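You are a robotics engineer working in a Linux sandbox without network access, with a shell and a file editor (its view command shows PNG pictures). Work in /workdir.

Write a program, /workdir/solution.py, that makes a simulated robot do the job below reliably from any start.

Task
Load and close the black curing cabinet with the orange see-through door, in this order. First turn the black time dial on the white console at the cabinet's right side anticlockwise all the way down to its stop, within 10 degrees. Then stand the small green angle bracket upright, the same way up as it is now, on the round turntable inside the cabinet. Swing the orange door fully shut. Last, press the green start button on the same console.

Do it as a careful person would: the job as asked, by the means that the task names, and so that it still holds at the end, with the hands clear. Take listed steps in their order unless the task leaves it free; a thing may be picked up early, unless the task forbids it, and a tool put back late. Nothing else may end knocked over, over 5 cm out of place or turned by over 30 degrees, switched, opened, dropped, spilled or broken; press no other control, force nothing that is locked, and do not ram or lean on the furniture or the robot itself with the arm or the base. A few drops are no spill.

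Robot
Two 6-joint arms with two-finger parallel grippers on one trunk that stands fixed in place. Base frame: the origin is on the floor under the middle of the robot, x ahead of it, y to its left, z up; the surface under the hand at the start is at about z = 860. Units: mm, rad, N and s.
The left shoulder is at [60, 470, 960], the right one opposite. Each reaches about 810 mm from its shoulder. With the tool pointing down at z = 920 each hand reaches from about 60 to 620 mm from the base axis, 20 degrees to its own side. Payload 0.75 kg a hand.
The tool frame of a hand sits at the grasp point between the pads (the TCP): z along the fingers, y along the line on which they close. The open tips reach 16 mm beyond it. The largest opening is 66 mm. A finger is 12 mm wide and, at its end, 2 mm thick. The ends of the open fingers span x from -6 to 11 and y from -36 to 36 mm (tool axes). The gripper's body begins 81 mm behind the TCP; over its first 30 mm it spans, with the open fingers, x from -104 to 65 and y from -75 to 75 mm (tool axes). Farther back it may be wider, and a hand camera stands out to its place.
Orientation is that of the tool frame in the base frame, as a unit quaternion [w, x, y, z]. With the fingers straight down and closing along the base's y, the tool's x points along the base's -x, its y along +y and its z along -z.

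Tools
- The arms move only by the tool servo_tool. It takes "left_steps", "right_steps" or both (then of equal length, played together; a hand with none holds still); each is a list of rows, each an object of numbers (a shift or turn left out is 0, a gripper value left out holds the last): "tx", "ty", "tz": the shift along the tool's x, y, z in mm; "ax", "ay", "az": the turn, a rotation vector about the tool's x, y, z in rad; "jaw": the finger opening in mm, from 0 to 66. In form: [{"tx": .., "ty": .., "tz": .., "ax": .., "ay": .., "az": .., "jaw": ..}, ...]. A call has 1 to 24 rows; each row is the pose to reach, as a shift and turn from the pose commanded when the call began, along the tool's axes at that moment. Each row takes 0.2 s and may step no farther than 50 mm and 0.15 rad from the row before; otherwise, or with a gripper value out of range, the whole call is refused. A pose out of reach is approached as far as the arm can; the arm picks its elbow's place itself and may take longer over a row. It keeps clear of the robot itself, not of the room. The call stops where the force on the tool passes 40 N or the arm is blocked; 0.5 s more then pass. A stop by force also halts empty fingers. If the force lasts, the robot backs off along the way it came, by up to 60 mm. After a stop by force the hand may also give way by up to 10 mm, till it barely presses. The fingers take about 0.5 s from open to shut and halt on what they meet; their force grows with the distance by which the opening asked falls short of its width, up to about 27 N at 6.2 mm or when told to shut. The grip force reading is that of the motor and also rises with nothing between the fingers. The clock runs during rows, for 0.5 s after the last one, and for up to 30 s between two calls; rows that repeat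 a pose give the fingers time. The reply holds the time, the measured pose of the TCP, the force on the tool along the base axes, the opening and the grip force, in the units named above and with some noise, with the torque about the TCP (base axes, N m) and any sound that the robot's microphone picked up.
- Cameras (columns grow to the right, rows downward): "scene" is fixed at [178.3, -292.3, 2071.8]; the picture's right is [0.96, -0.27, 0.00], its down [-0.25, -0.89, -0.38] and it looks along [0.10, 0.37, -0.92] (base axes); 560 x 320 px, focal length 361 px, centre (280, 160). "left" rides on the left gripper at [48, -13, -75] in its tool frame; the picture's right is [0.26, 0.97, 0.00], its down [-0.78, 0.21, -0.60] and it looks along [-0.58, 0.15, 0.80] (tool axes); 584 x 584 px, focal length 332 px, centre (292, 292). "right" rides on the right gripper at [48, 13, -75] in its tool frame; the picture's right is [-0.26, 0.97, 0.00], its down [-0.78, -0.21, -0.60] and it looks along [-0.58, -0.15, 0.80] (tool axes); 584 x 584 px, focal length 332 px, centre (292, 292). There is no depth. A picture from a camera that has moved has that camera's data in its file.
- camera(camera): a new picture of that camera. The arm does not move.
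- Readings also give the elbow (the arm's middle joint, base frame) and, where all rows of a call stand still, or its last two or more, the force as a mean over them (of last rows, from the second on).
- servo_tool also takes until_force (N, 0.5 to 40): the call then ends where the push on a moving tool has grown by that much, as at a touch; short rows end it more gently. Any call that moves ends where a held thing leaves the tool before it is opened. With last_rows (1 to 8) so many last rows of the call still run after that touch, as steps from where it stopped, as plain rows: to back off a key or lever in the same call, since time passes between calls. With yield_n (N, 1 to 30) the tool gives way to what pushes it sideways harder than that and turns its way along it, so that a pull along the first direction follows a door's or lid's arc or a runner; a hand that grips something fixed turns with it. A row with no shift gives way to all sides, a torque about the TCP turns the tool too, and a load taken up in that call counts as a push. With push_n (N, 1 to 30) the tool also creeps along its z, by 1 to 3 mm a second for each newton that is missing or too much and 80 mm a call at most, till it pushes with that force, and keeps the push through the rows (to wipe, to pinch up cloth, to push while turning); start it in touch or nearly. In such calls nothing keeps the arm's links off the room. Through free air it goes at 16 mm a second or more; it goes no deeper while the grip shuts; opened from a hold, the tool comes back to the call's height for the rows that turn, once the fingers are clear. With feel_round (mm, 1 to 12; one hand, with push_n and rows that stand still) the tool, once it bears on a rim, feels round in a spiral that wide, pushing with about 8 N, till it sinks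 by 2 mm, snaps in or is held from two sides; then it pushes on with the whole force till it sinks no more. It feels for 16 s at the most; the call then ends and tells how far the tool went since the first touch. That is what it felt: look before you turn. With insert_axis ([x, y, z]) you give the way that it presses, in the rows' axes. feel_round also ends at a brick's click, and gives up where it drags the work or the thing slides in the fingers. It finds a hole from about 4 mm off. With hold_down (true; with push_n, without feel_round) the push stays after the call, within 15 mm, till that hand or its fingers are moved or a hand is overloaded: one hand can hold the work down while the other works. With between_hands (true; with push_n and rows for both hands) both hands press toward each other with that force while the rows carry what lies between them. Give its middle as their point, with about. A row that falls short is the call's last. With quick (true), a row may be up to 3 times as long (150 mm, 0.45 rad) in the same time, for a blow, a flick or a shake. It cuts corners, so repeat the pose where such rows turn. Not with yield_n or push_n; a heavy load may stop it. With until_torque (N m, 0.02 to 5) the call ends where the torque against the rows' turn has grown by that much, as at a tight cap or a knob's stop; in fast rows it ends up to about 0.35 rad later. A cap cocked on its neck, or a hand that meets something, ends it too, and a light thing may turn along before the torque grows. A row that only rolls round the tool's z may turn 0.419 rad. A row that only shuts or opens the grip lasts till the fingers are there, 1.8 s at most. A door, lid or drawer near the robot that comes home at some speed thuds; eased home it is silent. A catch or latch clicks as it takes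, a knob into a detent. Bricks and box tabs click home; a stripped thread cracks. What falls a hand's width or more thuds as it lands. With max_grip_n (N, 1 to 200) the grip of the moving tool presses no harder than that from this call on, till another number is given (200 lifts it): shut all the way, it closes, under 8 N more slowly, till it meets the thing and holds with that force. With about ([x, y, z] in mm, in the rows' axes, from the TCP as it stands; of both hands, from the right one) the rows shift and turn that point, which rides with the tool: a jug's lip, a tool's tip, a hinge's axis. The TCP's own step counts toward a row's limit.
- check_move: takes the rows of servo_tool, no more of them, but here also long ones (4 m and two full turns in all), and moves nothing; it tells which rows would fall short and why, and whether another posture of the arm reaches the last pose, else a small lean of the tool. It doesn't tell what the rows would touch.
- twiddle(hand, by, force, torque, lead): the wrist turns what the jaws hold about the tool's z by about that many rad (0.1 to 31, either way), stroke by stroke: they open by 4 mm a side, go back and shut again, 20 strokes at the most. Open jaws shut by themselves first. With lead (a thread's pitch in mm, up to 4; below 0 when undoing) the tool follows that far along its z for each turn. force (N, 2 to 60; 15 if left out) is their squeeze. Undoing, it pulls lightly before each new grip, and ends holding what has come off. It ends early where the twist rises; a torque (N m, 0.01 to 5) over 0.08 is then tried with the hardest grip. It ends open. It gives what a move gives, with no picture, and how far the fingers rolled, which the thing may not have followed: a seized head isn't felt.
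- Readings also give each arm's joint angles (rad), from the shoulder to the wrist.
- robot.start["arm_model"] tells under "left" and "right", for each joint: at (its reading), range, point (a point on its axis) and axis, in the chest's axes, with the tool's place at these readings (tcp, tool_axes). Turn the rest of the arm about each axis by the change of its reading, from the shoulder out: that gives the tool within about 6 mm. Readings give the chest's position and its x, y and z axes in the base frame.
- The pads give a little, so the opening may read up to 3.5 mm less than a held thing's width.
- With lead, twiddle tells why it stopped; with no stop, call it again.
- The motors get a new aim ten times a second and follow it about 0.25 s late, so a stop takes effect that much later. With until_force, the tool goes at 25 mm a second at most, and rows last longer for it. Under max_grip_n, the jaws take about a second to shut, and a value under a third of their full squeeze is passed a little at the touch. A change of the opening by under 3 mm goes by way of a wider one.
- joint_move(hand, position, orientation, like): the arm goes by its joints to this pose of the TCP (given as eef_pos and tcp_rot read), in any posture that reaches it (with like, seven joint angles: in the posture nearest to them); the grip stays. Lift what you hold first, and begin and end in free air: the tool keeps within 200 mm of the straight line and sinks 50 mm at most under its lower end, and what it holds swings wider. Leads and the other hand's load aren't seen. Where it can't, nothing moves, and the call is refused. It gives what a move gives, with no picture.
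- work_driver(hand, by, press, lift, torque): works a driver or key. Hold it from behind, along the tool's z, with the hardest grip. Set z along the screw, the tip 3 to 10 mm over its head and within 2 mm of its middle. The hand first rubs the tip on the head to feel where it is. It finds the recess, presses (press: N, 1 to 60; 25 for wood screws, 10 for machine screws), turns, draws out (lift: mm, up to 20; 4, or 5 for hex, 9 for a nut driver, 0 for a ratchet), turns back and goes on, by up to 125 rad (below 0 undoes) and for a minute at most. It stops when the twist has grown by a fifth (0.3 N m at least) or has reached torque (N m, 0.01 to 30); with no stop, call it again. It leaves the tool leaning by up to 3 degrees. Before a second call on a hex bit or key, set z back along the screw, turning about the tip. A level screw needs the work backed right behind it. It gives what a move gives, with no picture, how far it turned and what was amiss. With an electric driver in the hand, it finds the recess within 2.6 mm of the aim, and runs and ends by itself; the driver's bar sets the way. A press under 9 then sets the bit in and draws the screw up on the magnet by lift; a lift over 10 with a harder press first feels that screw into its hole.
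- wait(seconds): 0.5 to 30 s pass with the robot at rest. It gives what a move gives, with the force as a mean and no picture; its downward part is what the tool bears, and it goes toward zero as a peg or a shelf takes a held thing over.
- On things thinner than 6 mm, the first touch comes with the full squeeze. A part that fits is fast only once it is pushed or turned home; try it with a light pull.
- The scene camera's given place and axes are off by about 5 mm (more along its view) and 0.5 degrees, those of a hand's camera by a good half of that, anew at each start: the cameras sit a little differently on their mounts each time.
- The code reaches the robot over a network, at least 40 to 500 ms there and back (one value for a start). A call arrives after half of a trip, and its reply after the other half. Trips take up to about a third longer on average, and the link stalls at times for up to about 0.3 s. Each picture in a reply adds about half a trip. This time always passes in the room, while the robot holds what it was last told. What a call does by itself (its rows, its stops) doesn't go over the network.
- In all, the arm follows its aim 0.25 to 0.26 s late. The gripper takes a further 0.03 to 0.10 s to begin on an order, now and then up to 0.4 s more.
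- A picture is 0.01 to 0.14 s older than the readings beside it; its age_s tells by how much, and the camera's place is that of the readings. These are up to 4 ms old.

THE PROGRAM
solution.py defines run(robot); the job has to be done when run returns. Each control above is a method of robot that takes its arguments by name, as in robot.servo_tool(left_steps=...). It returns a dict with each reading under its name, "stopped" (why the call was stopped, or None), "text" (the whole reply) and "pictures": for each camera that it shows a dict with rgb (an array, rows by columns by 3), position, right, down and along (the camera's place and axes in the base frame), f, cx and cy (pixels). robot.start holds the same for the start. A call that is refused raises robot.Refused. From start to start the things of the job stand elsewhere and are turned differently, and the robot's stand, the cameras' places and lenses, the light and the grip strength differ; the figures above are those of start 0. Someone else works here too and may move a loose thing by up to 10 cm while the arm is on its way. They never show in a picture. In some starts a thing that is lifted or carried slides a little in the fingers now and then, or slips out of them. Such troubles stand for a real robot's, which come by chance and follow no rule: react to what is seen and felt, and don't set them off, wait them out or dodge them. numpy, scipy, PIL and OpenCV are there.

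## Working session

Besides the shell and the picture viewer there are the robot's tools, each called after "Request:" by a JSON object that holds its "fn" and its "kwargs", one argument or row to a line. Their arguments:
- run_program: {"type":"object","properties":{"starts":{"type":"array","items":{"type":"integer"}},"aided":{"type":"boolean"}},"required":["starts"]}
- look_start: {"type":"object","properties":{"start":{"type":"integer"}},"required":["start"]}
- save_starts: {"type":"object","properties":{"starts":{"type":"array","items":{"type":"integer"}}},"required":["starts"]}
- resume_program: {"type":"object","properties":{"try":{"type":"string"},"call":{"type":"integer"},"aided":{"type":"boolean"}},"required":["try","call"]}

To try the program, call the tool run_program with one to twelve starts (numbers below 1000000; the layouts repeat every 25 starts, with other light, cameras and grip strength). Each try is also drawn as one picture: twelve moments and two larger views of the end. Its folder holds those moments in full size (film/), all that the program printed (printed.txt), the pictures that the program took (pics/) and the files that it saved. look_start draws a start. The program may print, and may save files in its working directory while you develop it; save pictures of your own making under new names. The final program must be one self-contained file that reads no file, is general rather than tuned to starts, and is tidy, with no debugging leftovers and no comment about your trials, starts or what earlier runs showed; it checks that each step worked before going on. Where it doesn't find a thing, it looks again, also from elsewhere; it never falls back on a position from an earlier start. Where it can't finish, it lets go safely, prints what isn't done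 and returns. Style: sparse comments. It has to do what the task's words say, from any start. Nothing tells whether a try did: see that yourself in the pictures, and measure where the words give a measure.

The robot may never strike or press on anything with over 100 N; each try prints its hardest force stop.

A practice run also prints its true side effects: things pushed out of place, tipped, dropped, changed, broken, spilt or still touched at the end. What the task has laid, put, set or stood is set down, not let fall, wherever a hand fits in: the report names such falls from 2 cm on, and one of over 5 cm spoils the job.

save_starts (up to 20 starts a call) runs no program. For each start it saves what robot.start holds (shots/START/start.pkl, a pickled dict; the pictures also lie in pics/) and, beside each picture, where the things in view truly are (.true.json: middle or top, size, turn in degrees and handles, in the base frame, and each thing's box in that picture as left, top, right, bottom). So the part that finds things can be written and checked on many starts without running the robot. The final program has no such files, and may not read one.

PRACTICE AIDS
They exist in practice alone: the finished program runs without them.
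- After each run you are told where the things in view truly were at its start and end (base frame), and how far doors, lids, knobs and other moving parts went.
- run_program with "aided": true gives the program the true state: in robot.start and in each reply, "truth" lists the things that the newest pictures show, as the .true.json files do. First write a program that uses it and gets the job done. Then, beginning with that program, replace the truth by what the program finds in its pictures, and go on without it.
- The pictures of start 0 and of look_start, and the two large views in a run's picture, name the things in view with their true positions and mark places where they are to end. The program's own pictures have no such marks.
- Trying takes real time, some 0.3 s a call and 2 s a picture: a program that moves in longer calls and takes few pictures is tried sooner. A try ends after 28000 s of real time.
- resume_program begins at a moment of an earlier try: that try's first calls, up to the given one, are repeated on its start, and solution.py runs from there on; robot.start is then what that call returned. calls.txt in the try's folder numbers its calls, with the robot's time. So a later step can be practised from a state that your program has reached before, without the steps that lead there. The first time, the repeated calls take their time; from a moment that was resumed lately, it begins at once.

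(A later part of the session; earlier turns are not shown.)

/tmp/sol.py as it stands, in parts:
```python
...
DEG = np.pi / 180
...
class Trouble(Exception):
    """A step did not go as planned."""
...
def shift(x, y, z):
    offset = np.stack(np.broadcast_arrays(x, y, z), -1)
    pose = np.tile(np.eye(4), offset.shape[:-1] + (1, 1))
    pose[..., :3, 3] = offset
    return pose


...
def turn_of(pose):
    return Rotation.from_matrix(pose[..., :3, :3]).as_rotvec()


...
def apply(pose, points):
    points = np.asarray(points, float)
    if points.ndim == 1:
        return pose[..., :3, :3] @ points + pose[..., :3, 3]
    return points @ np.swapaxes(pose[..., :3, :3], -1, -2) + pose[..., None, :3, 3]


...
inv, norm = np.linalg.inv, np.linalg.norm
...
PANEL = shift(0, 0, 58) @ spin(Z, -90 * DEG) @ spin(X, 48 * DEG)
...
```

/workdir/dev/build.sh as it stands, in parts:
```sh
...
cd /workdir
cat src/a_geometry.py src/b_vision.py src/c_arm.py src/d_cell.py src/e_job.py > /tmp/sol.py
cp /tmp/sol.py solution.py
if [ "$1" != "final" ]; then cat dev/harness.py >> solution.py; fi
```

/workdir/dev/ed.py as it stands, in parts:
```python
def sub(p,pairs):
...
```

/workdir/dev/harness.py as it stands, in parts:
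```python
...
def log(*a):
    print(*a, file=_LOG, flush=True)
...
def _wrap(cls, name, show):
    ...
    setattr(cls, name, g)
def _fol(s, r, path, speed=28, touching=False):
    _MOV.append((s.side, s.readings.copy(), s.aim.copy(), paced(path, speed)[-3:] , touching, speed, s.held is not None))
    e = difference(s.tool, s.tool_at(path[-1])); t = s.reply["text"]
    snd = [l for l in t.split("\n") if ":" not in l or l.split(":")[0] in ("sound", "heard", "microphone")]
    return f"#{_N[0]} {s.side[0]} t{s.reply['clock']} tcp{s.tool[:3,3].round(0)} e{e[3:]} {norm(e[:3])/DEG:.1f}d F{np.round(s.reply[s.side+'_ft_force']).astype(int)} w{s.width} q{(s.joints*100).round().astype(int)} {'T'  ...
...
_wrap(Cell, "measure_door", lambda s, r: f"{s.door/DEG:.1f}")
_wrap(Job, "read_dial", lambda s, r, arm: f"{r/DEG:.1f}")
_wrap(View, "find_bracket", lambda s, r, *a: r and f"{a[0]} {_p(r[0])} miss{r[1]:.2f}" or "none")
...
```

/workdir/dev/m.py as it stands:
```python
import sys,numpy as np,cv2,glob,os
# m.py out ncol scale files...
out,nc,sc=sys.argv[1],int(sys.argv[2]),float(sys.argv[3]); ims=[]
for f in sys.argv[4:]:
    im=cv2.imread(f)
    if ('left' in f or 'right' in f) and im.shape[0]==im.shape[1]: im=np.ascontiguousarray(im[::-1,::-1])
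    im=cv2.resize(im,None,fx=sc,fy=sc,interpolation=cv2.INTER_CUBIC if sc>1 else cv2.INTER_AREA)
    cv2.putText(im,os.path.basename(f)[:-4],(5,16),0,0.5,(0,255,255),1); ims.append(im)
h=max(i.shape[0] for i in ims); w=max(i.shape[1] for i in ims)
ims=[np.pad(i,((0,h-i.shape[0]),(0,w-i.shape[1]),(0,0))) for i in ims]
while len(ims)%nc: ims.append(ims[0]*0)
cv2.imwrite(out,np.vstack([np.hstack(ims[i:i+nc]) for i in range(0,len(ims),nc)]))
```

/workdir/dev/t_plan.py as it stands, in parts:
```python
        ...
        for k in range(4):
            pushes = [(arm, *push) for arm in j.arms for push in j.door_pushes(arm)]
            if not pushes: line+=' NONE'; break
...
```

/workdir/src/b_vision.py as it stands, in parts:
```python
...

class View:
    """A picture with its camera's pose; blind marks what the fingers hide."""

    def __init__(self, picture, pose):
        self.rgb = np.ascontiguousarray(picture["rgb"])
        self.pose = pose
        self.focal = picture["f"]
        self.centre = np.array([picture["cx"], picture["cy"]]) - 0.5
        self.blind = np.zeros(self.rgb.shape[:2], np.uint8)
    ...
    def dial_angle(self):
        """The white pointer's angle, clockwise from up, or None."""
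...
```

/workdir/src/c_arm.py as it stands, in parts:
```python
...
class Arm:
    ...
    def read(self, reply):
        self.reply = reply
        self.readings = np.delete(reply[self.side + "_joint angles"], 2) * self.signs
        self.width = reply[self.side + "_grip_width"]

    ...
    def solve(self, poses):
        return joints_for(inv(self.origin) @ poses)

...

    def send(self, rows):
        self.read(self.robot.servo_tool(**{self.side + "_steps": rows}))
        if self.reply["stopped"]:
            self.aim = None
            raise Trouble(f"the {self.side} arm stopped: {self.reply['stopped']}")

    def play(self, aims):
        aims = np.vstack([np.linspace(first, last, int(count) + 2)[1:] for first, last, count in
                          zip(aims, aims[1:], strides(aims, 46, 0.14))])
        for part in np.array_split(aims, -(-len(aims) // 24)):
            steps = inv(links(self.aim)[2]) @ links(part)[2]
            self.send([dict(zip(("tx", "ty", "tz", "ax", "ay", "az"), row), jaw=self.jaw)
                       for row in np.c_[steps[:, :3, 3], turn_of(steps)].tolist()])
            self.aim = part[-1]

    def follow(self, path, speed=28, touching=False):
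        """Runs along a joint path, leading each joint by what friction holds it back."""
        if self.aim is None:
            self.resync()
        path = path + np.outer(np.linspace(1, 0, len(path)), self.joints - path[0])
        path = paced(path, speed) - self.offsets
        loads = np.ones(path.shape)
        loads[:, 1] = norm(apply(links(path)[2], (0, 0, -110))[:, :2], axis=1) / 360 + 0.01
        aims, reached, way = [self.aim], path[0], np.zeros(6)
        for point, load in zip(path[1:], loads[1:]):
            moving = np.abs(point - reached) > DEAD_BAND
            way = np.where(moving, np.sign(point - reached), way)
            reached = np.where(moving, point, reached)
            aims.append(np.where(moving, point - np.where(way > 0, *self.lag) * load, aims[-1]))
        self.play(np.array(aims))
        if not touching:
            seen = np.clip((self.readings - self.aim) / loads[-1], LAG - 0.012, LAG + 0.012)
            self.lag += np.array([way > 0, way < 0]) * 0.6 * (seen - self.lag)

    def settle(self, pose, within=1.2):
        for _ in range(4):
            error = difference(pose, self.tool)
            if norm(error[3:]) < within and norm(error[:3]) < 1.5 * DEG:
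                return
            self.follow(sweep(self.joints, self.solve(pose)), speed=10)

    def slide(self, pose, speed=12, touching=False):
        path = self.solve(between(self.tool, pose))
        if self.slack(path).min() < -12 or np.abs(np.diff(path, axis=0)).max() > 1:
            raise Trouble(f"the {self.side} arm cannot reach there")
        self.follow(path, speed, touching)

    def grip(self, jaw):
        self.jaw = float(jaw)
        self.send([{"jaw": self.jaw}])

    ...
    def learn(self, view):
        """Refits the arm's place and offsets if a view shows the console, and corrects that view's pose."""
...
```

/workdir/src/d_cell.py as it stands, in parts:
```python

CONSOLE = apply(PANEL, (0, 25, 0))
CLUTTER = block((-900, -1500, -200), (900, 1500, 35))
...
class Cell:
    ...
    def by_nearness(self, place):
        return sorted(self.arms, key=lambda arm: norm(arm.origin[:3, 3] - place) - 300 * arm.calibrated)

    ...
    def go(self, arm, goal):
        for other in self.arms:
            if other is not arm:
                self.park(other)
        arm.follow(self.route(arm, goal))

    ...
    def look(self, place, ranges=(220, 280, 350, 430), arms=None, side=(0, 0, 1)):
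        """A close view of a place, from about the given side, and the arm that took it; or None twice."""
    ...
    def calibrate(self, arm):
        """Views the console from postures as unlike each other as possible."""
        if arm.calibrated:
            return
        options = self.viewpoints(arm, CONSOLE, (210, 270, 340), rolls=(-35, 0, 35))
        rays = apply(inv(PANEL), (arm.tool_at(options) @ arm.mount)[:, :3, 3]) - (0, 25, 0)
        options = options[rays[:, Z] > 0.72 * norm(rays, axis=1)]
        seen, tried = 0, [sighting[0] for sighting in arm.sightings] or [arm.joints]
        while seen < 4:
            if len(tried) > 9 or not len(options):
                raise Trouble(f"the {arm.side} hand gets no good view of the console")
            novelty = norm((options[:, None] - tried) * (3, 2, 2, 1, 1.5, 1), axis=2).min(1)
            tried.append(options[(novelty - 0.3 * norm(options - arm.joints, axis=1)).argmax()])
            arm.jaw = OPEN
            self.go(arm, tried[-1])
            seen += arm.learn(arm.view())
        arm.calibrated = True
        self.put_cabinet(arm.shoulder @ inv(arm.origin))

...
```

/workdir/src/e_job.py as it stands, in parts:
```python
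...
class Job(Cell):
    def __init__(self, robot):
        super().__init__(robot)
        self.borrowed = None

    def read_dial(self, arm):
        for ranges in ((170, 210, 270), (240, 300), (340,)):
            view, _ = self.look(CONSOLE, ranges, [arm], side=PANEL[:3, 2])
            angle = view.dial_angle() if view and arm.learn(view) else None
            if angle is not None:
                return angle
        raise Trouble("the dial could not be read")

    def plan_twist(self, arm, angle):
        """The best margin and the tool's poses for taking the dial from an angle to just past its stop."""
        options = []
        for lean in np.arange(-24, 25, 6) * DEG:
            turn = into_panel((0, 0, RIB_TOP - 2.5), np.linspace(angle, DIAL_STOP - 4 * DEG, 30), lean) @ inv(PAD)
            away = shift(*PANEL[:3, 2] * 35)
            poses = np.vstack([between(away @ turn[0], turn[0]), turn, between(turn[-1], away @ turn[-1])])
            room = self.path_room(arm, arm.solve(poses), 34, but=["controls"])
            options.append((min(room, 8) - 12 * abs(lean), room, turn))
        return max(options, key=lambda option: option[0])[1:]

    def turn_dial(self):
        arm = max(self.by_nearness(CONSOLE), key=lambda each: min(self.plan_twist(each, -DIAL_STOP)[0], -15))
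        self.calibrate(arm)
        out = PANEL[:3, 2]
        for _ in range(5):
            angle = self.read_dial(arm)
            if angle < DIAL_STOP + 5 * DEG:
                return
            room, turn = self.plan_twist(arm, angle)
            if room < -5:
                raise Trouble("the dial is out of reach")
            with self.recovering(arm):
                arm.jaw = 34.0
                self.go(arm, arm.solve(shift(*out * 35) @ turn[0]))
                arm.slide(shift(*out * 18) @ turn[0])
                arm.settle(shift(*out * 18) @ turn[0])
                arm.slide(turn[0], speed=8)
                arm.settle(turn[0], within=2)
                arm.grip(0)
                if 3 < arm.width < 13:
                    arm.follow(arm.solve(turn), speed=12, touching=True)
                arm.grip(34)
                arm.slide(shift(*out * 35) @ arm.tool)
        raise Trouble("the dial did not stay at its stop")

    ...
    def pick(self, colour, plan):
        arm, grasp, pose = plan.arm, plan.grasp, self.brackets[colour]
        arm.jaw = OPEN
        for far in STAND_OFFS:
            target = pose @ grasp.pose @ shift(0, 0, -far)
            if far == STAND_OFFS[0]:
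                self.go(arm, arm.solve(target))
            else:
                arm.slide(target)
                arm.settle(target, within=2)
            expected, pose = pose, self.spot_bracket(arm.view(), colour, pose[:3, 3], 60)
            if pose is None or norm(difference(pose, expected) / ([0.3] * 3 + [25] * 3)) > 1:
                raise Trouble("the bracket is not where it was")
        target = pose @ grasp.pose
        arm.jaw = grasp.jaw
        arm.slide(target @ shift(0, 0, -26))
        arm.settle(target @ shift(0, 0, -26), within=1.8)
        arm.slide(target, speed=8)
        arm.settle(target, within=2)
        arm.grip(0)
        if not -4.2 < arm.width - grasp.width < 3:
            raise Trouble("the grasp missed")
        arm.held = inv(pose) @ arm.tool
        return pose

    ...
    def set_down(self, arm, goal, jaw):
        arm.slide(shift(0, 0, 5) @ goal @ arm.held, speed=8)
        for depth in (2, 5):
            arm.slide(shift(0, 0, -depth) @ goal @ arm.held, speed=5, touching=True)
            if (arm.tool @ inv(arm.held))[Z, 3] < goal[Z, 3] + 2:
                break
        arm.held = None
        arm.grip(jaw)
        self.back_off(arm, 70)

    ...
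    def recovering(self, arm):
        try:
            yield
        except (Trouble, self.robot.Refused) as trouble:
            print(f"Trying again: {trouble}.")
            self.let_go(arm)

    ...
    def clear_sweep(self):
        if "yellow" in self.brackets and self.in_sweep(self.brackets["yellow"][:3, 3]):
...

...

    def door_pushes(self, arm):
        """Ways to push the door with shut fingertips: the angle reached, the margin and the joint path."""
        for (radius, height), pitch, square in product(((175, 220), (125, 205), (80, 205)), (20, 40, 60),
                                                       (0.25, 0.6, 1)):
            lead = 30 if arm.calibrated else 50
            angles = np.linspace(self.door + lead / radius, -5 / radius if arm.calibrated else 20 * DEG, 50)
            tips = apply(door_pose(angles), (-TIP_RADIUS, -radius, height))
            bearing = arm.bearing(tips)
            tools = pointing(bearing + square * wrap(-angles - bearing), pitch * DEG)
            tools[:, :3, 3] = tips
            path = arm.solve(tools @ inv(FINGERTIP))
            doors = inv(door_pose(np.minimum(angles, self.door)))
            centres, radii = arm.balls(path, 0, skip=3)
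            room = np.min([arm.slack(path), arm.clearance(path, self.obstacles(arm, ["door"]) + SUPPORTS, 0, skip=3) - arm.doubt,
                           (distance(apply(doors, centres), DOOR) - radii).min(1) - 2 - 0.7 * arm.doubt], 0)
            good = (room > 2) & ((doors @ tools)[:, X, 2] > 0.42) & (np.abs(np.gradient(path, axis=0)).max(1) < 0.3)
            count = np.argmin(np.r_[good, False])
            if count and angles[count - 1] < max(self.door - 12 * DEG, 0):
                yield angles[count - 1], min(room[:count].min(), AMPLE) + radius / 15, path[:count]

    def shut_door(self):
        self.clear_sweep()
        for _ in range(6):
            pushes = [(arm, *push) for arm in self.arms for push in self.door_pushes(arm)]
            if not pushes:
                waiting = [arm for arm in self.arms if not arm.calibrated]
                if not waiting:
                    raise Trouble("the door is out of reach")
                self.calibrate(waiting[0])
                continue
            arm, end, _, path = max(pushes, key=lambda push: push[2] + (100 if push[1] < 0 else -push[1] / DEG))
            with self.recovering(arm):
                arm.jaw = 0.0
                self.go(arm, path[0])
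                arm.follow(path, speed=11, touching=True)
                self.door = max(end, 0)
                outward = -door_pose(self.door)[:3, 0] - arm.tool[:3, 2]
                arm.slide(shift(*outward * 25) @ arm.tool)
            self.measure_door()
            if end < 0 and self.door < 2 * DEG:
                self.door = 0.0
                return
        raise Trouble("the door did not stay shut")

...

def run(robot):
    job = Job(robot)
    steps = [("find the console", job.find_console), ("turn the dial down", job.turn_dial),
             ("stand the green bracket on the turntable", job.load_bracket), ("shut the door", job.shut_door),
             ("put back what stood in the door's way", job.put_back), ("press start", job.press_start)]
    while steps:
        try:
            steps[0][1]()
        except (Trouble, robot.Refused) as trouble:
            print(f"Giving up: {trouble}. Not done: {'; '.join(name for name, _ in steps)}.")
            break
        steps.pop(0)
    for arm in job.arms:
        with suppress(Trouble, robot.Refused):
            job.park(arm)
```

Request:
{"fn": "run_program", "kwargs": {
  "starts": [33]
}}

```text
start 33: the program ran to its end; ended at 149 s after 77 calls; force stops 1, the hardest at 48 N; side effects: none; picture: runs/008_start33/film.png
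truly, at the start (base frame, mm): curing cabinet time dial middle [484.0, -310.0, 925.0], turned to 100.0 degrees (shut 0.0, open 100.0); resin bracket middle [339.0, -149.0, 878.0], turned -69.0 degrees; curing cabinet door middle [336.0, 46.0, 991.0], turned to 100.0 degrees (shut 0.0, open 105.0); curing cabinet start button middle [488.0, -377.0, 921.0], slid to -0.0 (shut 0.0, open 3.0); filament spool middle [355.0, 570.0, 885.0], turned -90.0 degrees; resin bracket middle [345.0, 408.0, 878.0], turned -88.0 degrees; filament dryer power switch middle [484.0, 317.0, 920.0], turned to -0.0 degrees (shut 0.0, open 44.0); filament dryer lid middle [577.0, 465.0, 951.0], turned to -0.0 degrees (shut 0.0, open 92.0); curing cabinet power switch middle [486.0, -243.0, 931.0], turned to 44.0 degrees (shut 0.0, open 44.0); filament dryer heat dial middle [491.0, 250.0, 921.0], turned to -0.0 degrees (shut 0.0, open 100.0); resin bracket middle [345.0, 228.0, 878.0], turned -95.0 degrees; filament dryer start button middle [494.0, 183.0, 917.0], slid to -0.0 (shut 0.0, open 3.0)
truly, at the end (base frame, mm): curing cabinet time dial middle [484.0, -310.0, 925.0], turned to -0.0 degrees (shut 0.0, open 100.0); curing cabinet door middle [459.0, -94.0, 991.0], turned to -0.0 degrees (shut 0.0, open 105.0); curing cabinet start button middle [488.0, -377.0, 921.0], slid to -0.0 (shut 0.0, open 3.0); filament spool middle [355.0, 570.0, 885.0], turned -90.0 degrees; resin bracket middle [345.0, 408.0, 878.0], turned -88.0 degrees; filament dryer power switch middle [484.0, 317.0, 920.0], turned to -0.0 degrees (shut 0.0, open 44.0); filament dryer lid middle [577.0, 465.0, 951.0], turned to -0.0 degrees (shut 0.0, open 92.0); resin bracket middle [345.0, 228.0, 878.0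], turned -95.0 degrees; filament dryer heat dial middle [491.0, 250.0, 921.0], turned to -0.0 degrees (shut 0.0, open 100.0); vacuum chamber lid middle [571.0, -670.0, 977.0], turned to -0.0 degrees (shut 0.0, open 92.0)
truly, parts that move: curing cabinet time dial turns from 0 (shut) to 100 (open) degrees: 100 at the start, -0 to 100 on the way, -0 at the end; curing cabinet door turns from 0 (shut) to 105 (open) degrees: 100 at the start, -0 to 100 on the way, -0 at the end; curing cabinet start button slides from 0 (shut) to 3 (open) mm: -0 at the start, -0 to 2.9 on the way, -0 at the end; filament dryer power switch turns from 0 (shut) to 44 (open) degrees: -0 at the start, -0 to -0 on the way, -0 at the end; filament dryer lid turns from 0 (shut) to 92 (open) degrees: -0 at the start, -0 to -0 on the way, -0 at the end; curing cabinet power switch turns from 0 (shut) to 44 (open) degrees: 44 at the start, 44 to 44 on the way, 44 at the end; filament dryer heat dial turns from 0 (shut) to 100 (open) degrees: -0 at the start, -0 to -0 on the way, -0 at the end; filament dryer start button slides from 0 (shut) to 3 (open) mm: -0 at the start, -0 to -0 on the way, -0 at the end
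Trying again: the right arm stopped: stopped in row 3 (right hand): the force on the tool passed its limit at 48 N (the readings are from after the stop); the commanded pose is now the measured one.
```

```bash
cd /workdir; grep -v '^view' runs/008_start33/log.txt | grep -v '^learn.*xx' | sed -n '10,200p' | awk '/learn/ && ++n>1 && n<5 {next} {print}' | cut -c1-170 | tail -52; python dev/m.py /tmp/a.png 4 0.7 $(ls runs/008_start33/pics/*right.png | tail -8)
```

```text
follow [0.0s] #30 r t54.8 tcp[-143.  186.  147.] e[ 2.1  0.2 -1. ] 1.0d F[3 4 6] w65.9 q[ 92  50 106  -7 184 -21]  
find_bracket [0.2s] green [-154.9  159.6    0.2] h21.4 tilt0.1 miss0.30
plan_delivery [0.2s] right room16.6 grasp[0] goal[ 76. 220.  22.] h0.0 tilt0.0
follow [0.0s] #32 r t59.8 tcp[-201.  142.   75.] e[0.9 1.2 0.3] 0.7d F[ 5 12 -2] w65.9 q[ 125   -8  235 -120   65  182]  
find_bracket [0.2s] green [-155.1  161.1    0.1] h20.9 tilt0.0 miss0.16
follow [0.0s] #34 r t61.9 tcp[-180.  153.   51.] e[-1.2  1.   0.5] 0.6d F[ -7 -10   3] w65.9 q[ 118    3  232 -133   57  192]  
find_bracket [0.1s] green [-155.2  160.9    0. ] h21.0 tilt0.0 miss0.11
follow [0.0s] #36 r t63.8 tcp[-169.  155.   40.] e[ 0.2 -0.2 -0.7] 0.3d F[ -6 -10   3] w65.9 q[ 115    8  231 -140   55  196]  
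follow [0.0s] #37 r t65.7 tcp[-151.  164.   23.] e[0.4 1.2 0.3] 0.2d F[ -5 -12   3] w65.9 q[ 111   16  226 -149   52  204]  
grip [0.0s] #38 r 0 -> 49.3 F26.7
follow [0.0s] #39 r t71.2 tcp[ 79. 221.  53.] e[-2.6 -0.3 -5.9] 1.0d F[-15 -16   0] w49.3 q[ 82  71 120 -82  81 127]  
check_hold [0.0s] 0.40068142027335185 [ 74.  220.9  31. ] h0.2 tilt1.5
follow [0.0s] #41 r t72.6 tcp[ 80. 217.  47.] e[-0.3 -3.3 -2.3] 0.7d F[3 4 5] w49.3 q[ 82  71 122 -87  80 133]  
follow [0.0s] #42 r t73.9 tcp[ 81. 218.  45.] e[ 0.3 -1.7  2.8] 0.5d F[-3 -4  9] w49.3 q[ 82  71 123 -89  79 136] T 
grip [0.0s] #43 r 66.0 -> 65.6 F0.1
follow [0.0s] #44 r t77.1 tcp[ 15. 217.  65.] e[ 1.3 -1.8  2.7] 0.7d F[12 15 -4] w66.1 q[ 92  55 147 -97  82 152]  
grip [0.0s] #45 r 66.0 -> 66.1 F0.0
find_bracket [0.2s] green [ 80.7 211.8  21.8] h40.3 tilt0.1 miss0.36
load_bracket [1.5s] DONE #46
follow [0.0s] #48 r t86.1 tcp[-233. -162.  358.] e[-0.  -0.7  1.1] 0.5d F[ 1  1 -8] w66.1 q[  0 -50 150  -1 200   0]  
follow [0.0s] #49 l t91.2 tcp[-135.  411.  215.] e[ 1.5 -1.  -1.1] 0.2d F[-13  10  -4] w0.0 q[-57  28 139 -87 150 164]  
follow [0.0s] #51 l t98.0 tcp[-89. 223. 212.] e[-1.3 -0.5 -4.4] 0.5d F[-9 25 -8] w0.0 q[-121   72   66   66  119  -92] T 
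follow [0.0s] #52 l t99.7 tcp[-131.  240.  231.] e[-0.8  1.8  2.9] 0.3d F[  9 -26   6] w0.0 q[-127   56   88   71  118 -102]  
follow [0.0s] #54 l t106.4 tcp[-235.  775.  357.] e[ 0.6 -3.  -0.5] 1.0d F[ 7 -3 10] w0.0 q[ -1 -50 150  -1 200   0]  
follow [0.0s] #55 r t110.2 tcp[-194.  193.  355.] e[-0.7 -1.4 -1. ] 0.7d F[ -8 -18 -17] w66.1 q[108  29  65 -20 201  66]  
measure_door [0.2s] 22.0
follow [0.0s] #57 r t114.3 tcp[-140.  197.  226.] e[-0.5  0.8 -2. ] 0.6d F[0 4 6] w0.1 q[ 131   43  132 -116  178  184]  
follow [0.0s] #58 r t117.2 tcp[-53. 163. 230.] e[-8.9  0.4  1.6] 0.9d F[-15   4   1] w0.1 q[ 105    8  181 -135   97  173] T ['heard: click']
follow [0.0s] #59 r t119.0 tcp[-102.  162.  239.] e[-0.1 -0.2  0.7] 0.5d F[ 8 14  1] w0.1 q[ 117    0  188 -132  108  175]  
follow [0.0s] #60 r t121.3 tcp[-253.  225.  267.] e[-0.4 -1.3  0.4] 0.1d F[  0 -15  -8] w66.0 q[150  11 141 -78 157 150]  
measure_door [0.2s] 0.0
shut_door [0.7s] DONE #61
put_back [0.0s] DONE #61
follow [0.0s] #62 r t125.8 tcp[-25.  -4. 151.] e[-0.1 -0.6  0.7] 0.6d F[1 2 7] w66.0 q[ 47  -5 189 -26  83  50]  
learn [0.1s] True cab[ 482.6 -308.8  859.3] h-0.1 tilt0.0 off[ 0.7  0.  -0.2 -1.3  3.   2.5] res[-0.6  0.1  0.1]
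read_dial [0.2s] -49.5
follow [0.0s] #64 r t129.4 tcp[-41. -69. 100.] e[ 0.5 -1.   1.1] 0.6d F[ 2 -1  6] w0.0 q[  42  -17  247 -192   38  219]  
follow [0.0s] #65 r t130.9 tcp[-21. -67.  82.] e[1.2 1.1 1.3] 0.5d F[-12  -3   4] w0.0 q[  38   -6  243 -215   38  240]  
follow [0.0s] #66 r t131.9 tcp[-22. -68.  79.] e[ 0.3 -0.8 -1.4] 0.6d F[ 4 -1  3] w0.0 q[  39   -5  244 -212   39  237]  
follow [0.0s] #67 r t132.9 tcp[-23. -66.  79.] e[-0.7  1.8 -1.8] 0.5d F[12  6 -5] w0.0 q[  39   -6  244 -214   39  239]  
follow [0.0s] #68 r t134.0 tcp[-23. -66.  80.] e[-0.7  1.1 -0.6] 0.3d F[ 9  6 -4] w0.0 q[  39   -6  244 -213   39  238]  
follow [0.0s] #69 r t135.0 tcp[-22. -68.  80.] e[-0.3 -0.6 -0.7] 0.2d F[ 9  6 -4] w0.0 q[  38   -6  244 -214   39  238]  
  !follow: Trouble the right arm stopped: stopped in row 3 (right hand): the force on the tool passed its limit at 48 N (the readings are from after the stop); the comman
grip [0.0s] #71 r 24 -> 24.1 F0.1
resync [0.0s] right
follow [0.0s] #73 r t140.9 tcp[-53. -65. 101.] e[ 0.3  1.9 -1.2] 0.2d F[14  4 -4] w24.1 q[  45  -20  251 -193   41  220]  
grip [0.0s] #74 r 66.0 -> 66.0 F0.0
follow [0.0s] #75 r t144.8 tcp[-41.   9. 137.] e[ 0.9 -2.2 -0.2] 0.5d F[ -9 -10  -3] w66.0 q[ 68  -7 207 -88  77 139]  
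learn [0.1s] True cab[ 482.5 -308.8  859.3] h-0.1 tilt0.0 off[ 0.7  0.  -0.2 -1.3  3.   2.5] res[-0.3  0.5 -0.1]
read_dial [0.3s] -49.2
press_start [0.6s] DONE #76
follow [0.0s] #77 r t149.1 tcp[-233. -162.  358.] e[-0.7  0.2  1.1] 0.3d F[ 1  2 -9] w66.0 q[  1 -50 150   0 200   1]  
```

View /tmp/a.png

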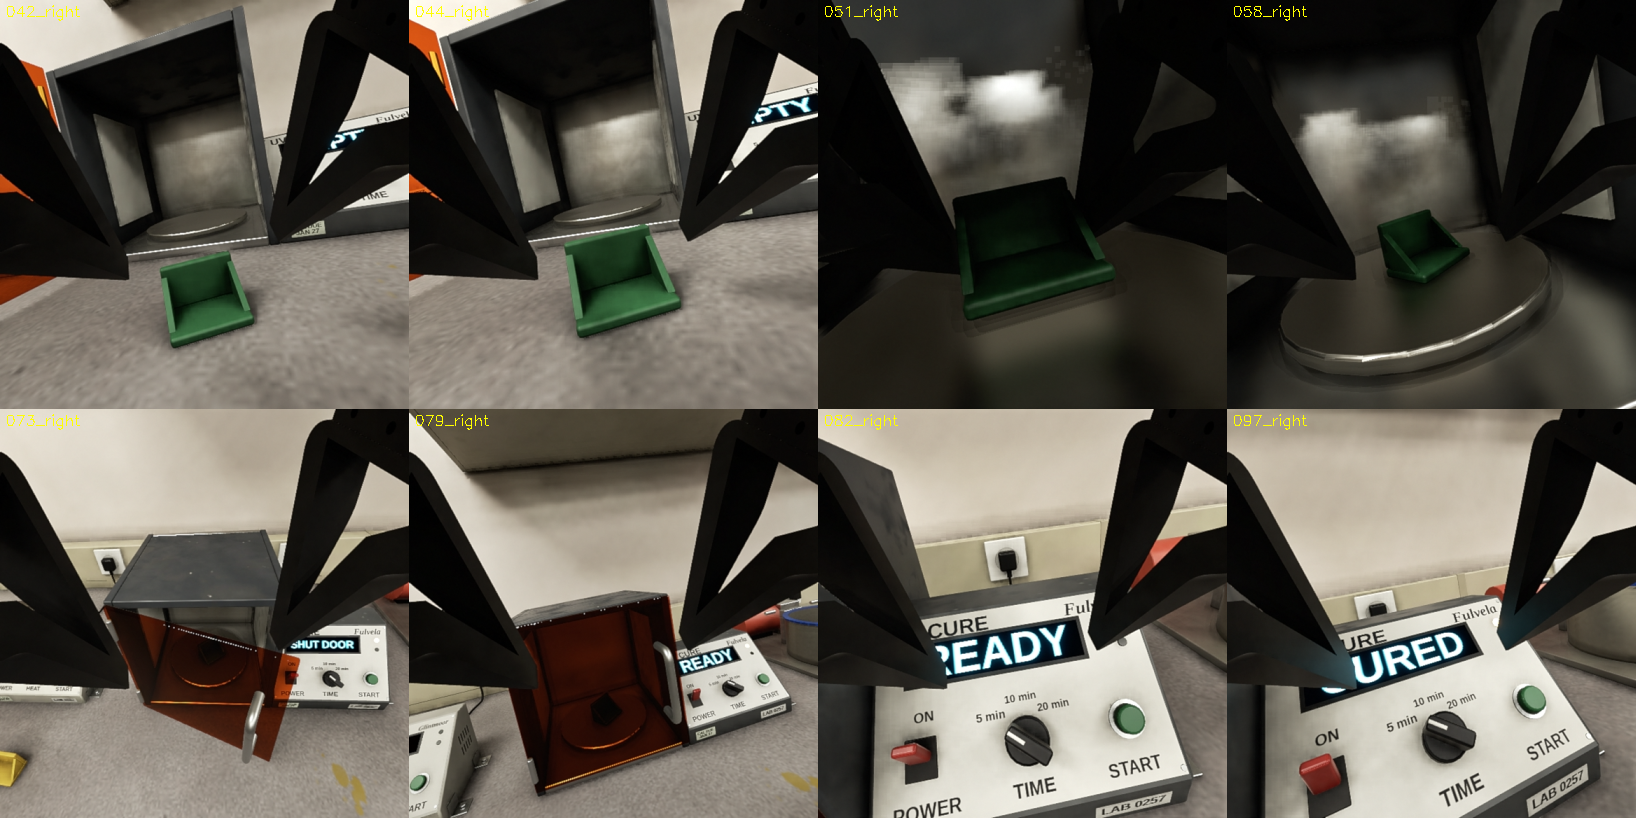

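```bash
cd /workdir; python - <<'E'
import sys; sys.path.insert(0,'dev')
from ed import sub
sub('src/c_arm.py',[("def send(self, rows):","def send(self, rows, **guard):"),
('''servo_tool(**{self.side + "_steps": rows})''','''servo_tool(**{self.side + "_steps": rows}, **guard)'''),
("def play(self, aims):","def play(self, aims, **guard):"),
("turn_of(steps)].tolist()])","turn_of(steps)].tolist()], **guard)"),
("def follow(self, path, speed=28, touching=False):","def follow(self, path, speed=28, touching=False, **guard):"),
("self.play(np.array(aims))","self.play(np.array(aims), **guard)"),
("def slide(self, pose, speed=12, touching=False):","def slide(self, pose, speed=12, touching=False, **guard):"),
("self.follow(path, speed, touching)","self.follow(path, speed, touching, **guard)"),
("def settle(self, pose, within=1.2):\n        for _ in range(4):","def settle(self, pose):\n        for _ in range(3):"),
("norm(error[3:]) < within and","norm(error[3:]) < 2 and"),
])
sub('src/b_vision.py',[("class View:",'''def same_text(one, other):
    both = ~np.isnan(one + other)
    return np.corrcoef(one[both], other[both])[0, 1] > 0.72


class View:''')])
sub('src/e_job.py',[(", within=2)",")"),(", within=1.8)",")"),
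(("    def read_dial(","    def plan_twist"),'''    def read_console(self, arm):
        """The dial's angle and the display."""
        for ranges in ((215, 260), (260, 310), (320, 380, 450)):
            view, _ = self.look(CONSOLE, ranges, [arm], side=PANEL[:3, 2])
            if view and arm.learn(view):
                angle, display = view.dial_angle(), view.display()
                if angle is not None and np.isnan(display).mean() < 0.3:
                    return angle, display
        raise Trouble("the console could not be read")

'''),
("            angle = self.read_dial(arm)\n","            angle, _ = self.read_console(arm)\n"),
(("        arm.slide(shift(0, 0, 5) @ goal","        arm.held = None\n        arm.grip(jaw)"),'''        for height in (6, 1.5, 1, 0):
            if (arm.tool @ inv(arm.held))[Z, 3] - goal[Z, 3] > min(height + 2, 4) or height == 6:
                arm.slide(shift(0, 0, height) @ goal @ arm.held, speed=4)
'''),
("    def door_pushes(self, arm):","    def door_pushes(self, arm, overrun):"),
("-5 / radius if arm","-overrun / radius if arm"),
(("    def shut_door(self):","            if not pushes:"),'''    def shut_door(self):
        self.clear_sweep()
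        reader = self.by_nearness(CONSOLE)[0]
        _, while_open = self.read_console(reader)
        overrun = 2
        for _ in range(7):
            pushes = [(arm, *push) for arm in self.arms for push in self.door_pushes(arm, overrun)]
'''),
("""            if end < 0 and self.door < 2 * DEG:
                self.door = 0.0
                return
""","""            if end < 0 and self.door < 3 * DEG:
                self.door = 0.0
                _, self.display = self.read_console(reader)
                if not same_text(self.display, while_open):
                    return
            overrun += 3 * (end < 0)
"""),
("        self.borrowed = None\n","        self.borrowed = None\n        self.display = None\n"),
(("        self.read_dial(arm)\n        for depth in (8,):","def run(robot)"),'''        for force in (10, 16, 24):
            with self.recovering(arm):
                arm.jaw = 0.0
                self.go(arm, arm.solve(shift(*out * 35) @ tool))
                arm.slide(shift(*out * 16) @ tool)
                arm.settle(shift(*out * 16) @ tool)
                arm.slide(shift(*out * 5) @ tool, speed=5)
                with suppress(Trouble):
                    arm.slide(shift(*out * -force * 0.55) @ tool, speed=1, touching=True, until_force=force)
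                arm.slide(shift(*out * 35) @ tool)
            if not same_text(self.read_console(arm)[1], self.display):
                return
        raise Trouble("the cabinet did not start")


'''),
])
sub('src/d_cell.py',[("CONSOLE = apply(PANEL, (0, 25, 0))","CONSOLE = apply(PANEL, (0, 35, 0))"),("[:, :3, 3]) - (0, 25, 0)","[:, :3, 3]) - (0, 35, 0)")])
sub('dev/harness.py',[('''_wrap(Job, "read_dial", lambda s, r, arm: f"{r/DEG:.1f}")''','''_wrap(Job, "read_console", lambda s, r, arm: f"{r[0]/DEG:.1f} hidden{np.isnan(r[1]).mean():.2f}")
def same_text(a, b, f=same_text):
    m = ~np.isnan(a + b); log("corr", round(np.corrcoef(a[m], b[m])[0, 1], 2)); return f(a, b)'''),
("speed=28, touching=False):","speed=28, touching=False, **k):")])
sub('dev/t_plan.py',[("j.door_pushes(arm)","j.door_pushes(arm,2)")])
E
dev/build.sh; cat > dev/sum.py <<'E'
import sys,glob,re
for d in sorted(glob.glob(f'/workdir/runs/{sys.argv[1]}_*')):
    L=open(d+'/log.txt').read().split('\n'); out=[]; cab={}; side=None; emax=0; fmax=0
    for l in L:
        if l.startswith('view'): side=l.split()[3][0]; share=l.split()[4][5:]
        if l.startswith('follow'):
            F=[float(x) for x in re.search(r'F\[(.*?)\]',l).group(1).split()]; fmax=max(fmax,sum(f*f for f in F)**.5)
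        if l.startswith('learn'):
            if 'False' in l: out.append('L-')
            else: cab[side]=re.search(r'cab\[(.*?)\] h(\S+)',l).group(1).split()+[share]
        elif l.startswith('read_console'): out.append('dial'+l.split()[2])
        elif l.startswith('corr'): out.append('c'+l.split()[1])
        elif l.startswith('measure_door'): out.append('door'+l.split()[2])
        elif l.startswith('plan_delivery'): out.append('\n   P'+l.split()[2][0]+re.sub(r'\s+',' ',l[l.index('room')+4:l.index(' tilt')]))
        elif l.startswith('find_bracket'):
            m=re.search(r'\[([^\]]*)\] h(\S+) .* miss(\S+)',l[20:]); out.append('(%s h%.0f m%s)'%(','.join('%.0f'%float(x) for x in m.group(1).split()[:2]),float(m.group(2)),m.group(3)) if m else '(none)')
        elif l.startswith('check_hold'): out.append('H%.2f/%s'%(float(l.split()[2]),l.split('tilt')[1]))
        elif l.startswith('grip') and l.split()[4]=='0': out.append('w'+l.split()[6])
        elif l.startswith('  !') : out.append('\n   '+l.strip()[:130])
        elif 'DONE' in l: out.append('|')
    print(d.split('/')[-1],cab,'Fmax%.0f'%fmax,'\n  ',' '.join(out))
E
```

```text
(no output)
```

Request:
{"fn": "run_program", "kwargs": {
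  "starts": [0,21,4,6]
}}

```text
start 0: the program ran to its end; ended at 198 s after 104 calls; force stops 0; side effects: none; picture: runs/009_start0/film.png
truly, at the start (base frame, mm): curing cabinet time dial middle [534.0, 40.0, 925.0], turned to 100.0 degrees (shut 0.0, open 100.0); resin bracket middle [455.0, -194.0, 878.0], turned -143.0 degrees; curing cabinet turntable plate top [630.0, 260.0, 882.0], turned -90.0 degrees; curing cabinet door middle [386.0, 396.0, 991.0], turned to 100.0 degrees (shut 0.0, open 105.0); silicone mould middle [400.0, -640.0, 879.0], turned -85.0 degrees; silicone mould middle [400.0, -530.0, 879.0], turned -90.0 degrees; motor mount middle [395.0, -870.0, 870.0], turned -94.0 degrees; vacuum chamber vent dial middle [555.0, -433.0, 931.0], turned to 90.0 degrees (shut 0.0, open 90.0); resin bracket middle [395.0, 353.0, 878.0], turned -95.0 degrees; insert press ram middle [570.0, -935.0, 1027.0], slid to 0.0 (shut 0.0, open 46.0); curing cabinet power switch middle [536.0, 107.0, 931.0], turned to 44.0 degrees (shut 0.0, open 44.0); motor mount middle [395.0, -960.0, 870.0], turned -88.0 degrees; vacuum chamber lid middle [621.0, -320.0, 977.0], turned to -0.0 degrees (shut 0.0, open 92.0)
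truly, at the end (base frame, mm): curing cabinet time dial middle [534.0, 40.0, 925.0], turned to -0.0 degrees (shut 0.0, open 100.0); curing cabinet door middle [386.0, 396.0, 991.0], turned to 100.0 degrees (shut 0.0, open 105.0); silicone mould middle [400.0, -530.0, 879.0], turned -90.0 degrees; resin bracket middle [404.0, 353.0, 878.0], turned -95.0 degrees; vacuum chamber pump switch middle [513.0, -525.0, 925.0], turned to -0.0 degrees (shut 0.0, open 44.0); silicone mould middle [400.0, -640.0, 879.0], turned -85.0 degrees; vacuum chamber vent dial middle [555.0, -433.0, 931.0], turned to 90.0 degrees (shut 0.0, open 90.0); filament dryer heat dial middle [541.0, 600.0, 921.0], turned to -0.0 degrees (shut 0.0, open 100.0)
truly, parts that move: curing cabinet time dial turns from 0 (shut) to 100 (open) degrees: 100 at the start, -0 to 100 on the way, -0 at the end; curing cabinet door turns from 0 (shut) to 105 (open) degrees: 100 at the start, 100 to 100 on the way, 100 at the end; vacuum chamber vent dial turns from 0 (shut) to 90 (open) degrees: 90 at the start, 90 to 90 on the way, 90 at the end; insert press ram slides from 0 (shut) to 46 (open) mm: 0 at the start, 0 to 0 on the way, 0 at the end; curing cabinet power switch turns from 0 (shut) to 44 (open) degrees: 44 at the start, 44 to 44 on the way, 44 at the end; vacuum chamber lid turns from 0 (shut) to 92 (open) degrees: -0 at the start, -0 to -0 on the way, -0 at the end; curing cabinet turntable turns from 0 (shut) to 360 (open) degrees: 0 at the start, 0 to 32.4 on the way, 32.4 at the end; curing cabinet start button slides from 0 (shut) to 3 (open) mm: -0 at the start, -0 to -0 on the way, -0 at the end
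Trying again: the grasp missed.
Giving up: the left arm stopped: stopped in row 4 (left hand): the held thing left the tool; the commanded pose is now the measured one. Not done: shut the door; put back what stood in the door's way; press start.

start 21: the program ran to its end; ended at 176 s after 92 calls; force stops 0; side effects: none; picture: runs/009_start21/film.png
truly, at the start (base frame, mm): curing cabinet time dial middle [634.0, -60.0, 925.0], turned to 100.0 degrees (shut 0.0, open 100.0); resin bracket middle [547.0, -330.0, 878.0], turned 142.0 degrees; curing cabinet turntable plate top [730.0, 160.0, 882.0], turned -90.0 degrees; curing cabinet door middle [486.0, 296.0, 991.0], turned to 100.0 degrees (shut 0.0, open 105.0); curing cabinet start button middle [638.0, -127.0, 921.0], slid to -0.0 (shut 0.0, open 3.0); resin bracket middle [495.0, 244.0, 878.0], turned -95.0 degrees; curing cabinet power switch middle [636.0, 7.0, 931.0], turned to 44.0 degrees (shut 0.0, open 44.0)
truly, at the end (base frame, mm): curing cabinet time dial middle [634.0, -60.0, 925.0], turned to 1.3 degrees (shut 0.0, open 100.0); resin bracket middle [698.0, 152.0, 900.0], turned 82.0 degrees; curing cabinet door middle [486.0, 296.0, 991.0], turned to 100.0 degrees (shut 0.0, open 105.0); silicone mould middle [500.0, -630.0, 879.0], turned -90.0 degrees
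truly, parts that move: curing cabinet time dial turns from 0 (shut) to 100 (open) degrees: 100 at the start, -0 to 100 on the way, 1.3 at the end; curing cabinet door turns from 0 (shut) to 105 (open) degrees: 100 at the start, 100 to 100 on the way, 100 at the end; curing cabinet start button slides from 0 (shut) to 3 (open) mm: -0 at the start, -0 to -0 on the way, -0 at the end; curing cabinet power switch turns from 0 (shut) to 44 (open) degrees: 44 at the start, 44 to 44 on the way, 44 at the end; vacuum chamber lid turns from 0 (shut) to 92 (open) degrees: -0 at the start, -0 to -0 on the way, -0 at the end; vacuum chamber vent dial turns from 0 (shut) to 90 (open) degrees: 90 at the start, 90 to 90 on the way, 90 at the end; vacuum chamber pump switch turns from 0 (shut) to 44 (open) degrees: -0 at the start, -0 to -0 on the way, -0 at the end; curing cabinet turntable turns from 0 (shut) to 360 (open) degrees: 0 at the start, -10.5 to 1 on the way, -10.5 at the end
Giving up: no way was found to move the green bracket. Not done: stand the green bracket on the turntable; shut the door; put back what stood in the door's way; press start.

start 4: the program ran to its end; ended at 288 s after 175 calls; force stops 0; side effects: bracket was pushed out of place; picture: runs/009_start4/film.png
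truly, at the start (base frame, mm): curing cabinet time dial middle [534.0, -310.0, 925.0], turned to 100.0 degrees (shut 0.0, open 100.0); resin bracket middle [366.0, -395.0, 878.0], turned 58.0 degrees; curing cabinet door middle [386.0, 46.0, 991.0], turned to 100.0 degrees (shut 0.0, open 105.0); curing cabinet start button middle [538.0, -377.0, 921.0], slid to -0.0 (shut 0.0, open 3.0); filament spool middle [405.0, 570.0, 885.0], turned -90.0 degrees; filament dryer lid middle [627.0, 465.0, 951.0], turned to -0.0 degrees (shut 0.0, open 92.0); filament printer stop button middle [507.0, 717.0, 927.0], slid to -0.0 (shut 0.0, open 3.0); curing cabinet power switch middle [536.0, -243.0, 931.0], turned to 44.0 degrees (shut 0.0, open 44.0); filament dryer start button middle [544.0, 183.0, 917.0], slid to -0.0 (shut 0.0, open 3.0); filament printer start button middle [507.0, 780.0, 927.0], slid to -0.0 (shut 0.0, open 3.0); resin bracket middle [395.0, 164.0, 878.0], turned -88.0 degrees; resin bracket middle [395.0, -16.0, 878.0], turned -95.0 degrees
truly, at the end (base frame, mm): curing cabinet time dial middle [534.0, -310.0, 925.0], turned to -0.0 degrees (shut 0.0, open 100.0); curing cabinet door middle [388.0, 57.0, 991.0], turned to 105.0 degrees (shut 0.0, open 105.0); curing cabinet start button middle [538.0, -377.0, 921.0], slid to -0.0 (shut 0.0, open 3.0); resin bracket middle [457.0, 4.0, 878.0], turned -98.0 degrees; curing cabinet turntable middle [630.0, -90.0, 878.0], turned to 21.7 degrees (shut 0.0, open 360.0); resin bracket middle [395.0, 164.0, 878.0], turned -88.0 degrees; filament dryer start button middle [544.0, 183.0, 917.0], slid to -0.0 (shut 0.0, open 3.0); print bench motor mount drawer middle [500.0, -170.0, 693.0], slid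 to 0.0 (shut 0.0, open 328.0); filament spool middle [405.0, 570.0, 885.0], turned -90.0 degrees; filament dryer cord middle [811.0, 242.0, 872.0]
truly, parts that move: curing cabinet time dial turns from 0 (shut) to 100 (open) degrees: 100 at the start, -0 to 100 on the way, -0 at the end; curing cabinet door turns from 0 (shut) to 105 (open) degrees: 100 at the start, 100 to 105 on the way, 105 at the end; curing cabinet start button slides from 0 (shut) to 3 (open) mm: -0 at the start, -0 to -0 on the way, -0 at the end; filament dryer lid turns from 0 (shut) to 92 (open) degrees: -0 at the start, -0 to -0 on the way, -0 at the end; filament printer stop button slides from 0 (shut) to 3 (open) mm: -0 at the start, -0 to -0 on the way, -0 at the end; curing cabinet power switch turns from 0 (shut) to 44 (open) degrees: 44 at the start, 44 to 44 on the way, 44 at the end; filament dryer start button slides from 0 (shut) to 3 (open) mm: -0 at the start, -0 to -0 on the way, -0 at the end; filament printer start button slides from 0 (shut) to 3 (open) mm: -0 at the start, -0 to -0 on the way, -0 at the end
Trying again: the grasp missed.
Trying again: the grasp missed.
Trying again: the grasp missed.
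Trying again: the grasp missed.
Trying again: the grasp missed.
Trying again: the grasp missed.
Trying again: the grasp missed.
Trying again: the grasp missed.
Trying again: the grasp missed.
Giving up: the yellow bracket did not get to its place. Not done: shut the door; put back what stood in the door's way; press start.

start 6: the program ran to its end; ended at 91 s after 45 calls; force stops 0; side effects: none; picture: runs/009_start6/film.png
truly, at the start (base frame, mm): curing cabinet time dial middle [584.0, -360.0, 925.0], turned to 100.0 degrees (shut 0.0, open 100.0); resin bracket middle [507.0, -515.0, 878.0], turned -120.0 degrees; curing cabinet door middle [436.0, -4.0, 991.0], turned to 100.0 degrees (shut 0.0, open 105.0); curing cabinet start button middle [588.0, -427.0, 921.0], slid to -0.0 (shut 0.0, open 3.0); filament spool middle [455.0, 520.0, 885.0], turned -90.0 degrees; filament printer stop button middle [557.0, 667.0, 927.0], slid to -0.0 (shut 0.0, open 3.0); resin bracket middle [445.0, 209.0, 878.0], turned -88.0 degrees; filament dryer lid middle [677.0, 415.0, 951.0], turned to -0.0 degrees (shut 0.0, open 92.0)
truly, at the end (base frame, mm): curing cabinet time dial middle [584.0, -360.0, 925.0], turned to -0.0 degrees (shut 0.0, open 100.0); resin bracket middle [507.0, -515.0, 878.0], turned -120.0 degrees; curing cabinet door middle [436.0, -4.0, 991.0], turned to 100.0 degrees (shut 0.0, open 105.0); curing cabinet start button middle [588.0, -427.0, 921.0], slid to -0.0 (shut 0.0, open 3.0); filament spool middle [455.0, 520.0, 885.0], turned -90.0 degrees
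truly, parts that move: curing cabinet time dial turns from 0 (shut) to 100 (open) degrees: 100 at the start, -0 to 100 on the way, -0 at the end; curing cabinet door turns from 0 (shut) to 105 (open) degrees: 100 at the start, 100 to 100 on the way, 100 at the end; curing cabinet start button slides from 0 (shut) to 3 (open) mm: -0 at the start, -0 to -0 on the way, -0 at the end; filament printer stop button slides from 0 (shut) to 3 (open) mm: -0 at the start, -0 to -0 on the way, -0 at the end; filament dryer lid turns from 0 (shut) to 92 (open) degrees: -0 at the start, -0 to -0 on the way, -0 at the end; curing cabinet turntable turns from 0 (shut) to 360 (open) degrees: 0 at the start, 0 to 0 on the way, 0 at the end; curing cabinet power switch turns from 0 (shut) to 44 (open) degrees: 44 at the start, 44 to 44 on the way, 44 at the end; vacuum chamber lid turns from 0 (shut) to 92 (open) degrees: -0 at the start, -0 to -0 on the way, -0 at the end
Giving up: the green bracket was not found standing upright. Not done: stand the green bracket on the turntable; shut the door; put back what stood in the door's way; press start.
```

```bash
cd /workdir; python dev/sum.py 009 | cut -c1-420; grep -n -B9 -A3 'grasp missed' runs/009_start0/log.txt | cut -c1-150 | head -20;  grep -n -B8 -m1 'grasp missed' runs/009_start4/log.txt | cut -c1-150; python dev/m.py /tmp/a.png 4 0.7 $(ls runs/009_start0/pics/*left.png | tail -3) $(ls runs/009_start4/pics/*right.png | tail -2) $(ls runs/009_start21/pics/*left.png | tail -1) $(ls runs/009_start6/pics/*right.png | sed -n '10,11p')
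```

```text
009_start0 {'l': ['539.3', '34.1', '860.', '0.85'], 'r': ['550.5', '41.', '858.9', '0.92']} Fmax33 
   | dial50.2 w9.0 dial-49.2 | door99.0 (-144,315 h-5 m0.52) (-86,-232 h-53 m0.39) 
   Pr16.6 grasp[2] goal[-140. -60. 0.] h-30.0 (-87,-234 h-53 m0.42) 
   Pr16.6 grasp[2] goal[-140. -60. 0.] h-30.0 (-87,-235 h-53 m0.20) (-87,-235 h-53 m0.17) w49.3 H0.11/0.5 (-140,-62 h-30 m0.20) 
   Pl16.6 grasp[0] goal[ 76. 220. 22.] h0.0 (-140,-59 h-29 m0.21) (-139,-59 h-29 m0.17) w49.2 H0.29/0.6 (77,217 h21 m0.81) | (-145,310 h-5 m0.57) 
   Pl14.0 grasp[15] goal[-140. 65. 0.] h-30.0 (-144,315 h-4 m0.61) (-144,315 h-4 m0.63) w22.4 
   !follow: Trouble the left arm stopped: stopped in row 4 (left hand): the held thing left the tool; the commanded pose is now the m 
   !shut_door: Trouble the left arm stopped: stopped in row 4 (left hand): the held thing left the tool; the commanded pose is now th
009_start21 {'r': ['637.3', '-59.', '858.6', '0.92'], 'l': ['641.8', '-59.', '857.', '0.88']} Fmax34 
   | dial50.3 w8.9 dial-47.9 | door101.0 (-144,298 h-4 m0.54) (-96,-271 h-129 m0.34) 
   Pr9.3 grasp[5] goal[-140. 130. 0.] h-150.0 (-95,-270 h-128 m0.23) (-95,-271 h-129 m0.19) w49.1 H0.29/1.5 (-139,128 h-150 m0.18) 
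   Pl9.3 grasp[4] goal[ 58. 206. 22.] h180.0 (-139,130 h-150 m0.27) 
   Pl10.0 grasp[4] goal[ 58. 206. 22.] h180.0 (-139,131 h-149 m0.21) (-140,130 h-150 m0.21) w49.4 H0.13/0.5 (26,214 h-2 m1.16) 
   !plan_delivery: Trouble no way was found to move the green bracket 
   !load_bracket: Trouble no way was found to move the green bracket
009_start4 {'r': ['529.6', '-304.2', '859.', '0.63']} Fmax27 
   | dial49.8 w8.9 dial-49.1 | door100.5 (-148,292 h-5 m0.56) (-176,-87 h148 m0.44) 
   Pr16.1 grasp[4] goal[ 88. 220. 22.] h180.0 (-178,-85 h147 m0.18) (-178,-85 h148 m0.14) w49.3 H0.17/1.0 (56,226 h-57 m1.48) | (-150,292 h-5 m0.34) 
   Pr20.0 grasp[8] goal[-140. 65. 0.] h0.0 (-148,292 h-5 m0.43) (-148,292 h-5 m0.33) w18.5 (-140,297 h-4 m0.50) 
   Pr20.0 grasp[15] goal[-140. 65. 0.] h0.0 (-141,299 h-4 m0.47) (-141,299 h-4 m0.49) w19.8 (-132,300 h-5 m0.27) 
   Pr20.0 grasp[15] goal[-140. 65. 0.] h0.0 (-131,302 h-4 m0.44) (-131,302 h-4 m0.41) w18.3 (-126,304 h-4 m0.24) 
   Pr18.6 grasp[15] goal[-140. 65. 0.] h0.0 (-125,306 h-4 m0.43) (-125,306 h-4 m0.44) w18.6 (-119,309 h-4 m0.24) 
   Pr12.3 grasp[15] goal[-140. 65. 0.] h0.0 (-118,311 h-4 m0.41) (-118,310 h-4 m0.41) w17.6 (-113,314 h-4 m0.20) 
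   Pr6.0 grasp[15] goal[-140. 65. 0.] h0.0 (-111,316 h-3 m0.43) (-112,316 h-4 m0.39) w18.3 (-106,313 h-5 m0.25) 
   Pr4.5 grasp[15] goal[-140. 65. 0.] h0.0 (-105,315 h-5 m0.41) (-105,315 h-5 m0.40) w14.5 (-103,314 h-5 m0.25) 
   Pr3.4 grasp[15] goal[-140. 65. 0.] h0.0 (-101,316 h-6 m0.41) (-101,316 h-6 m0.38) w18.5 (-94,314 h-5 m0.28) 
   Pr3.4 grasp[15] goal[-140. 65. 0.] h0.0 (-94,316 h-5 m0.39) (-94,316 h-5 m0.39) w18.8 
   !shut_door: Trouble the yellow bracket did not get to its place
009_start6 {'r': ['584.5', '-357.3', '857.3', '0.80']} Fmax27 
   | dial50.3 w8.9 dial-49.9 | door100.5 
   !load_bracket: Trouble the green bracket was not found standing upright
```

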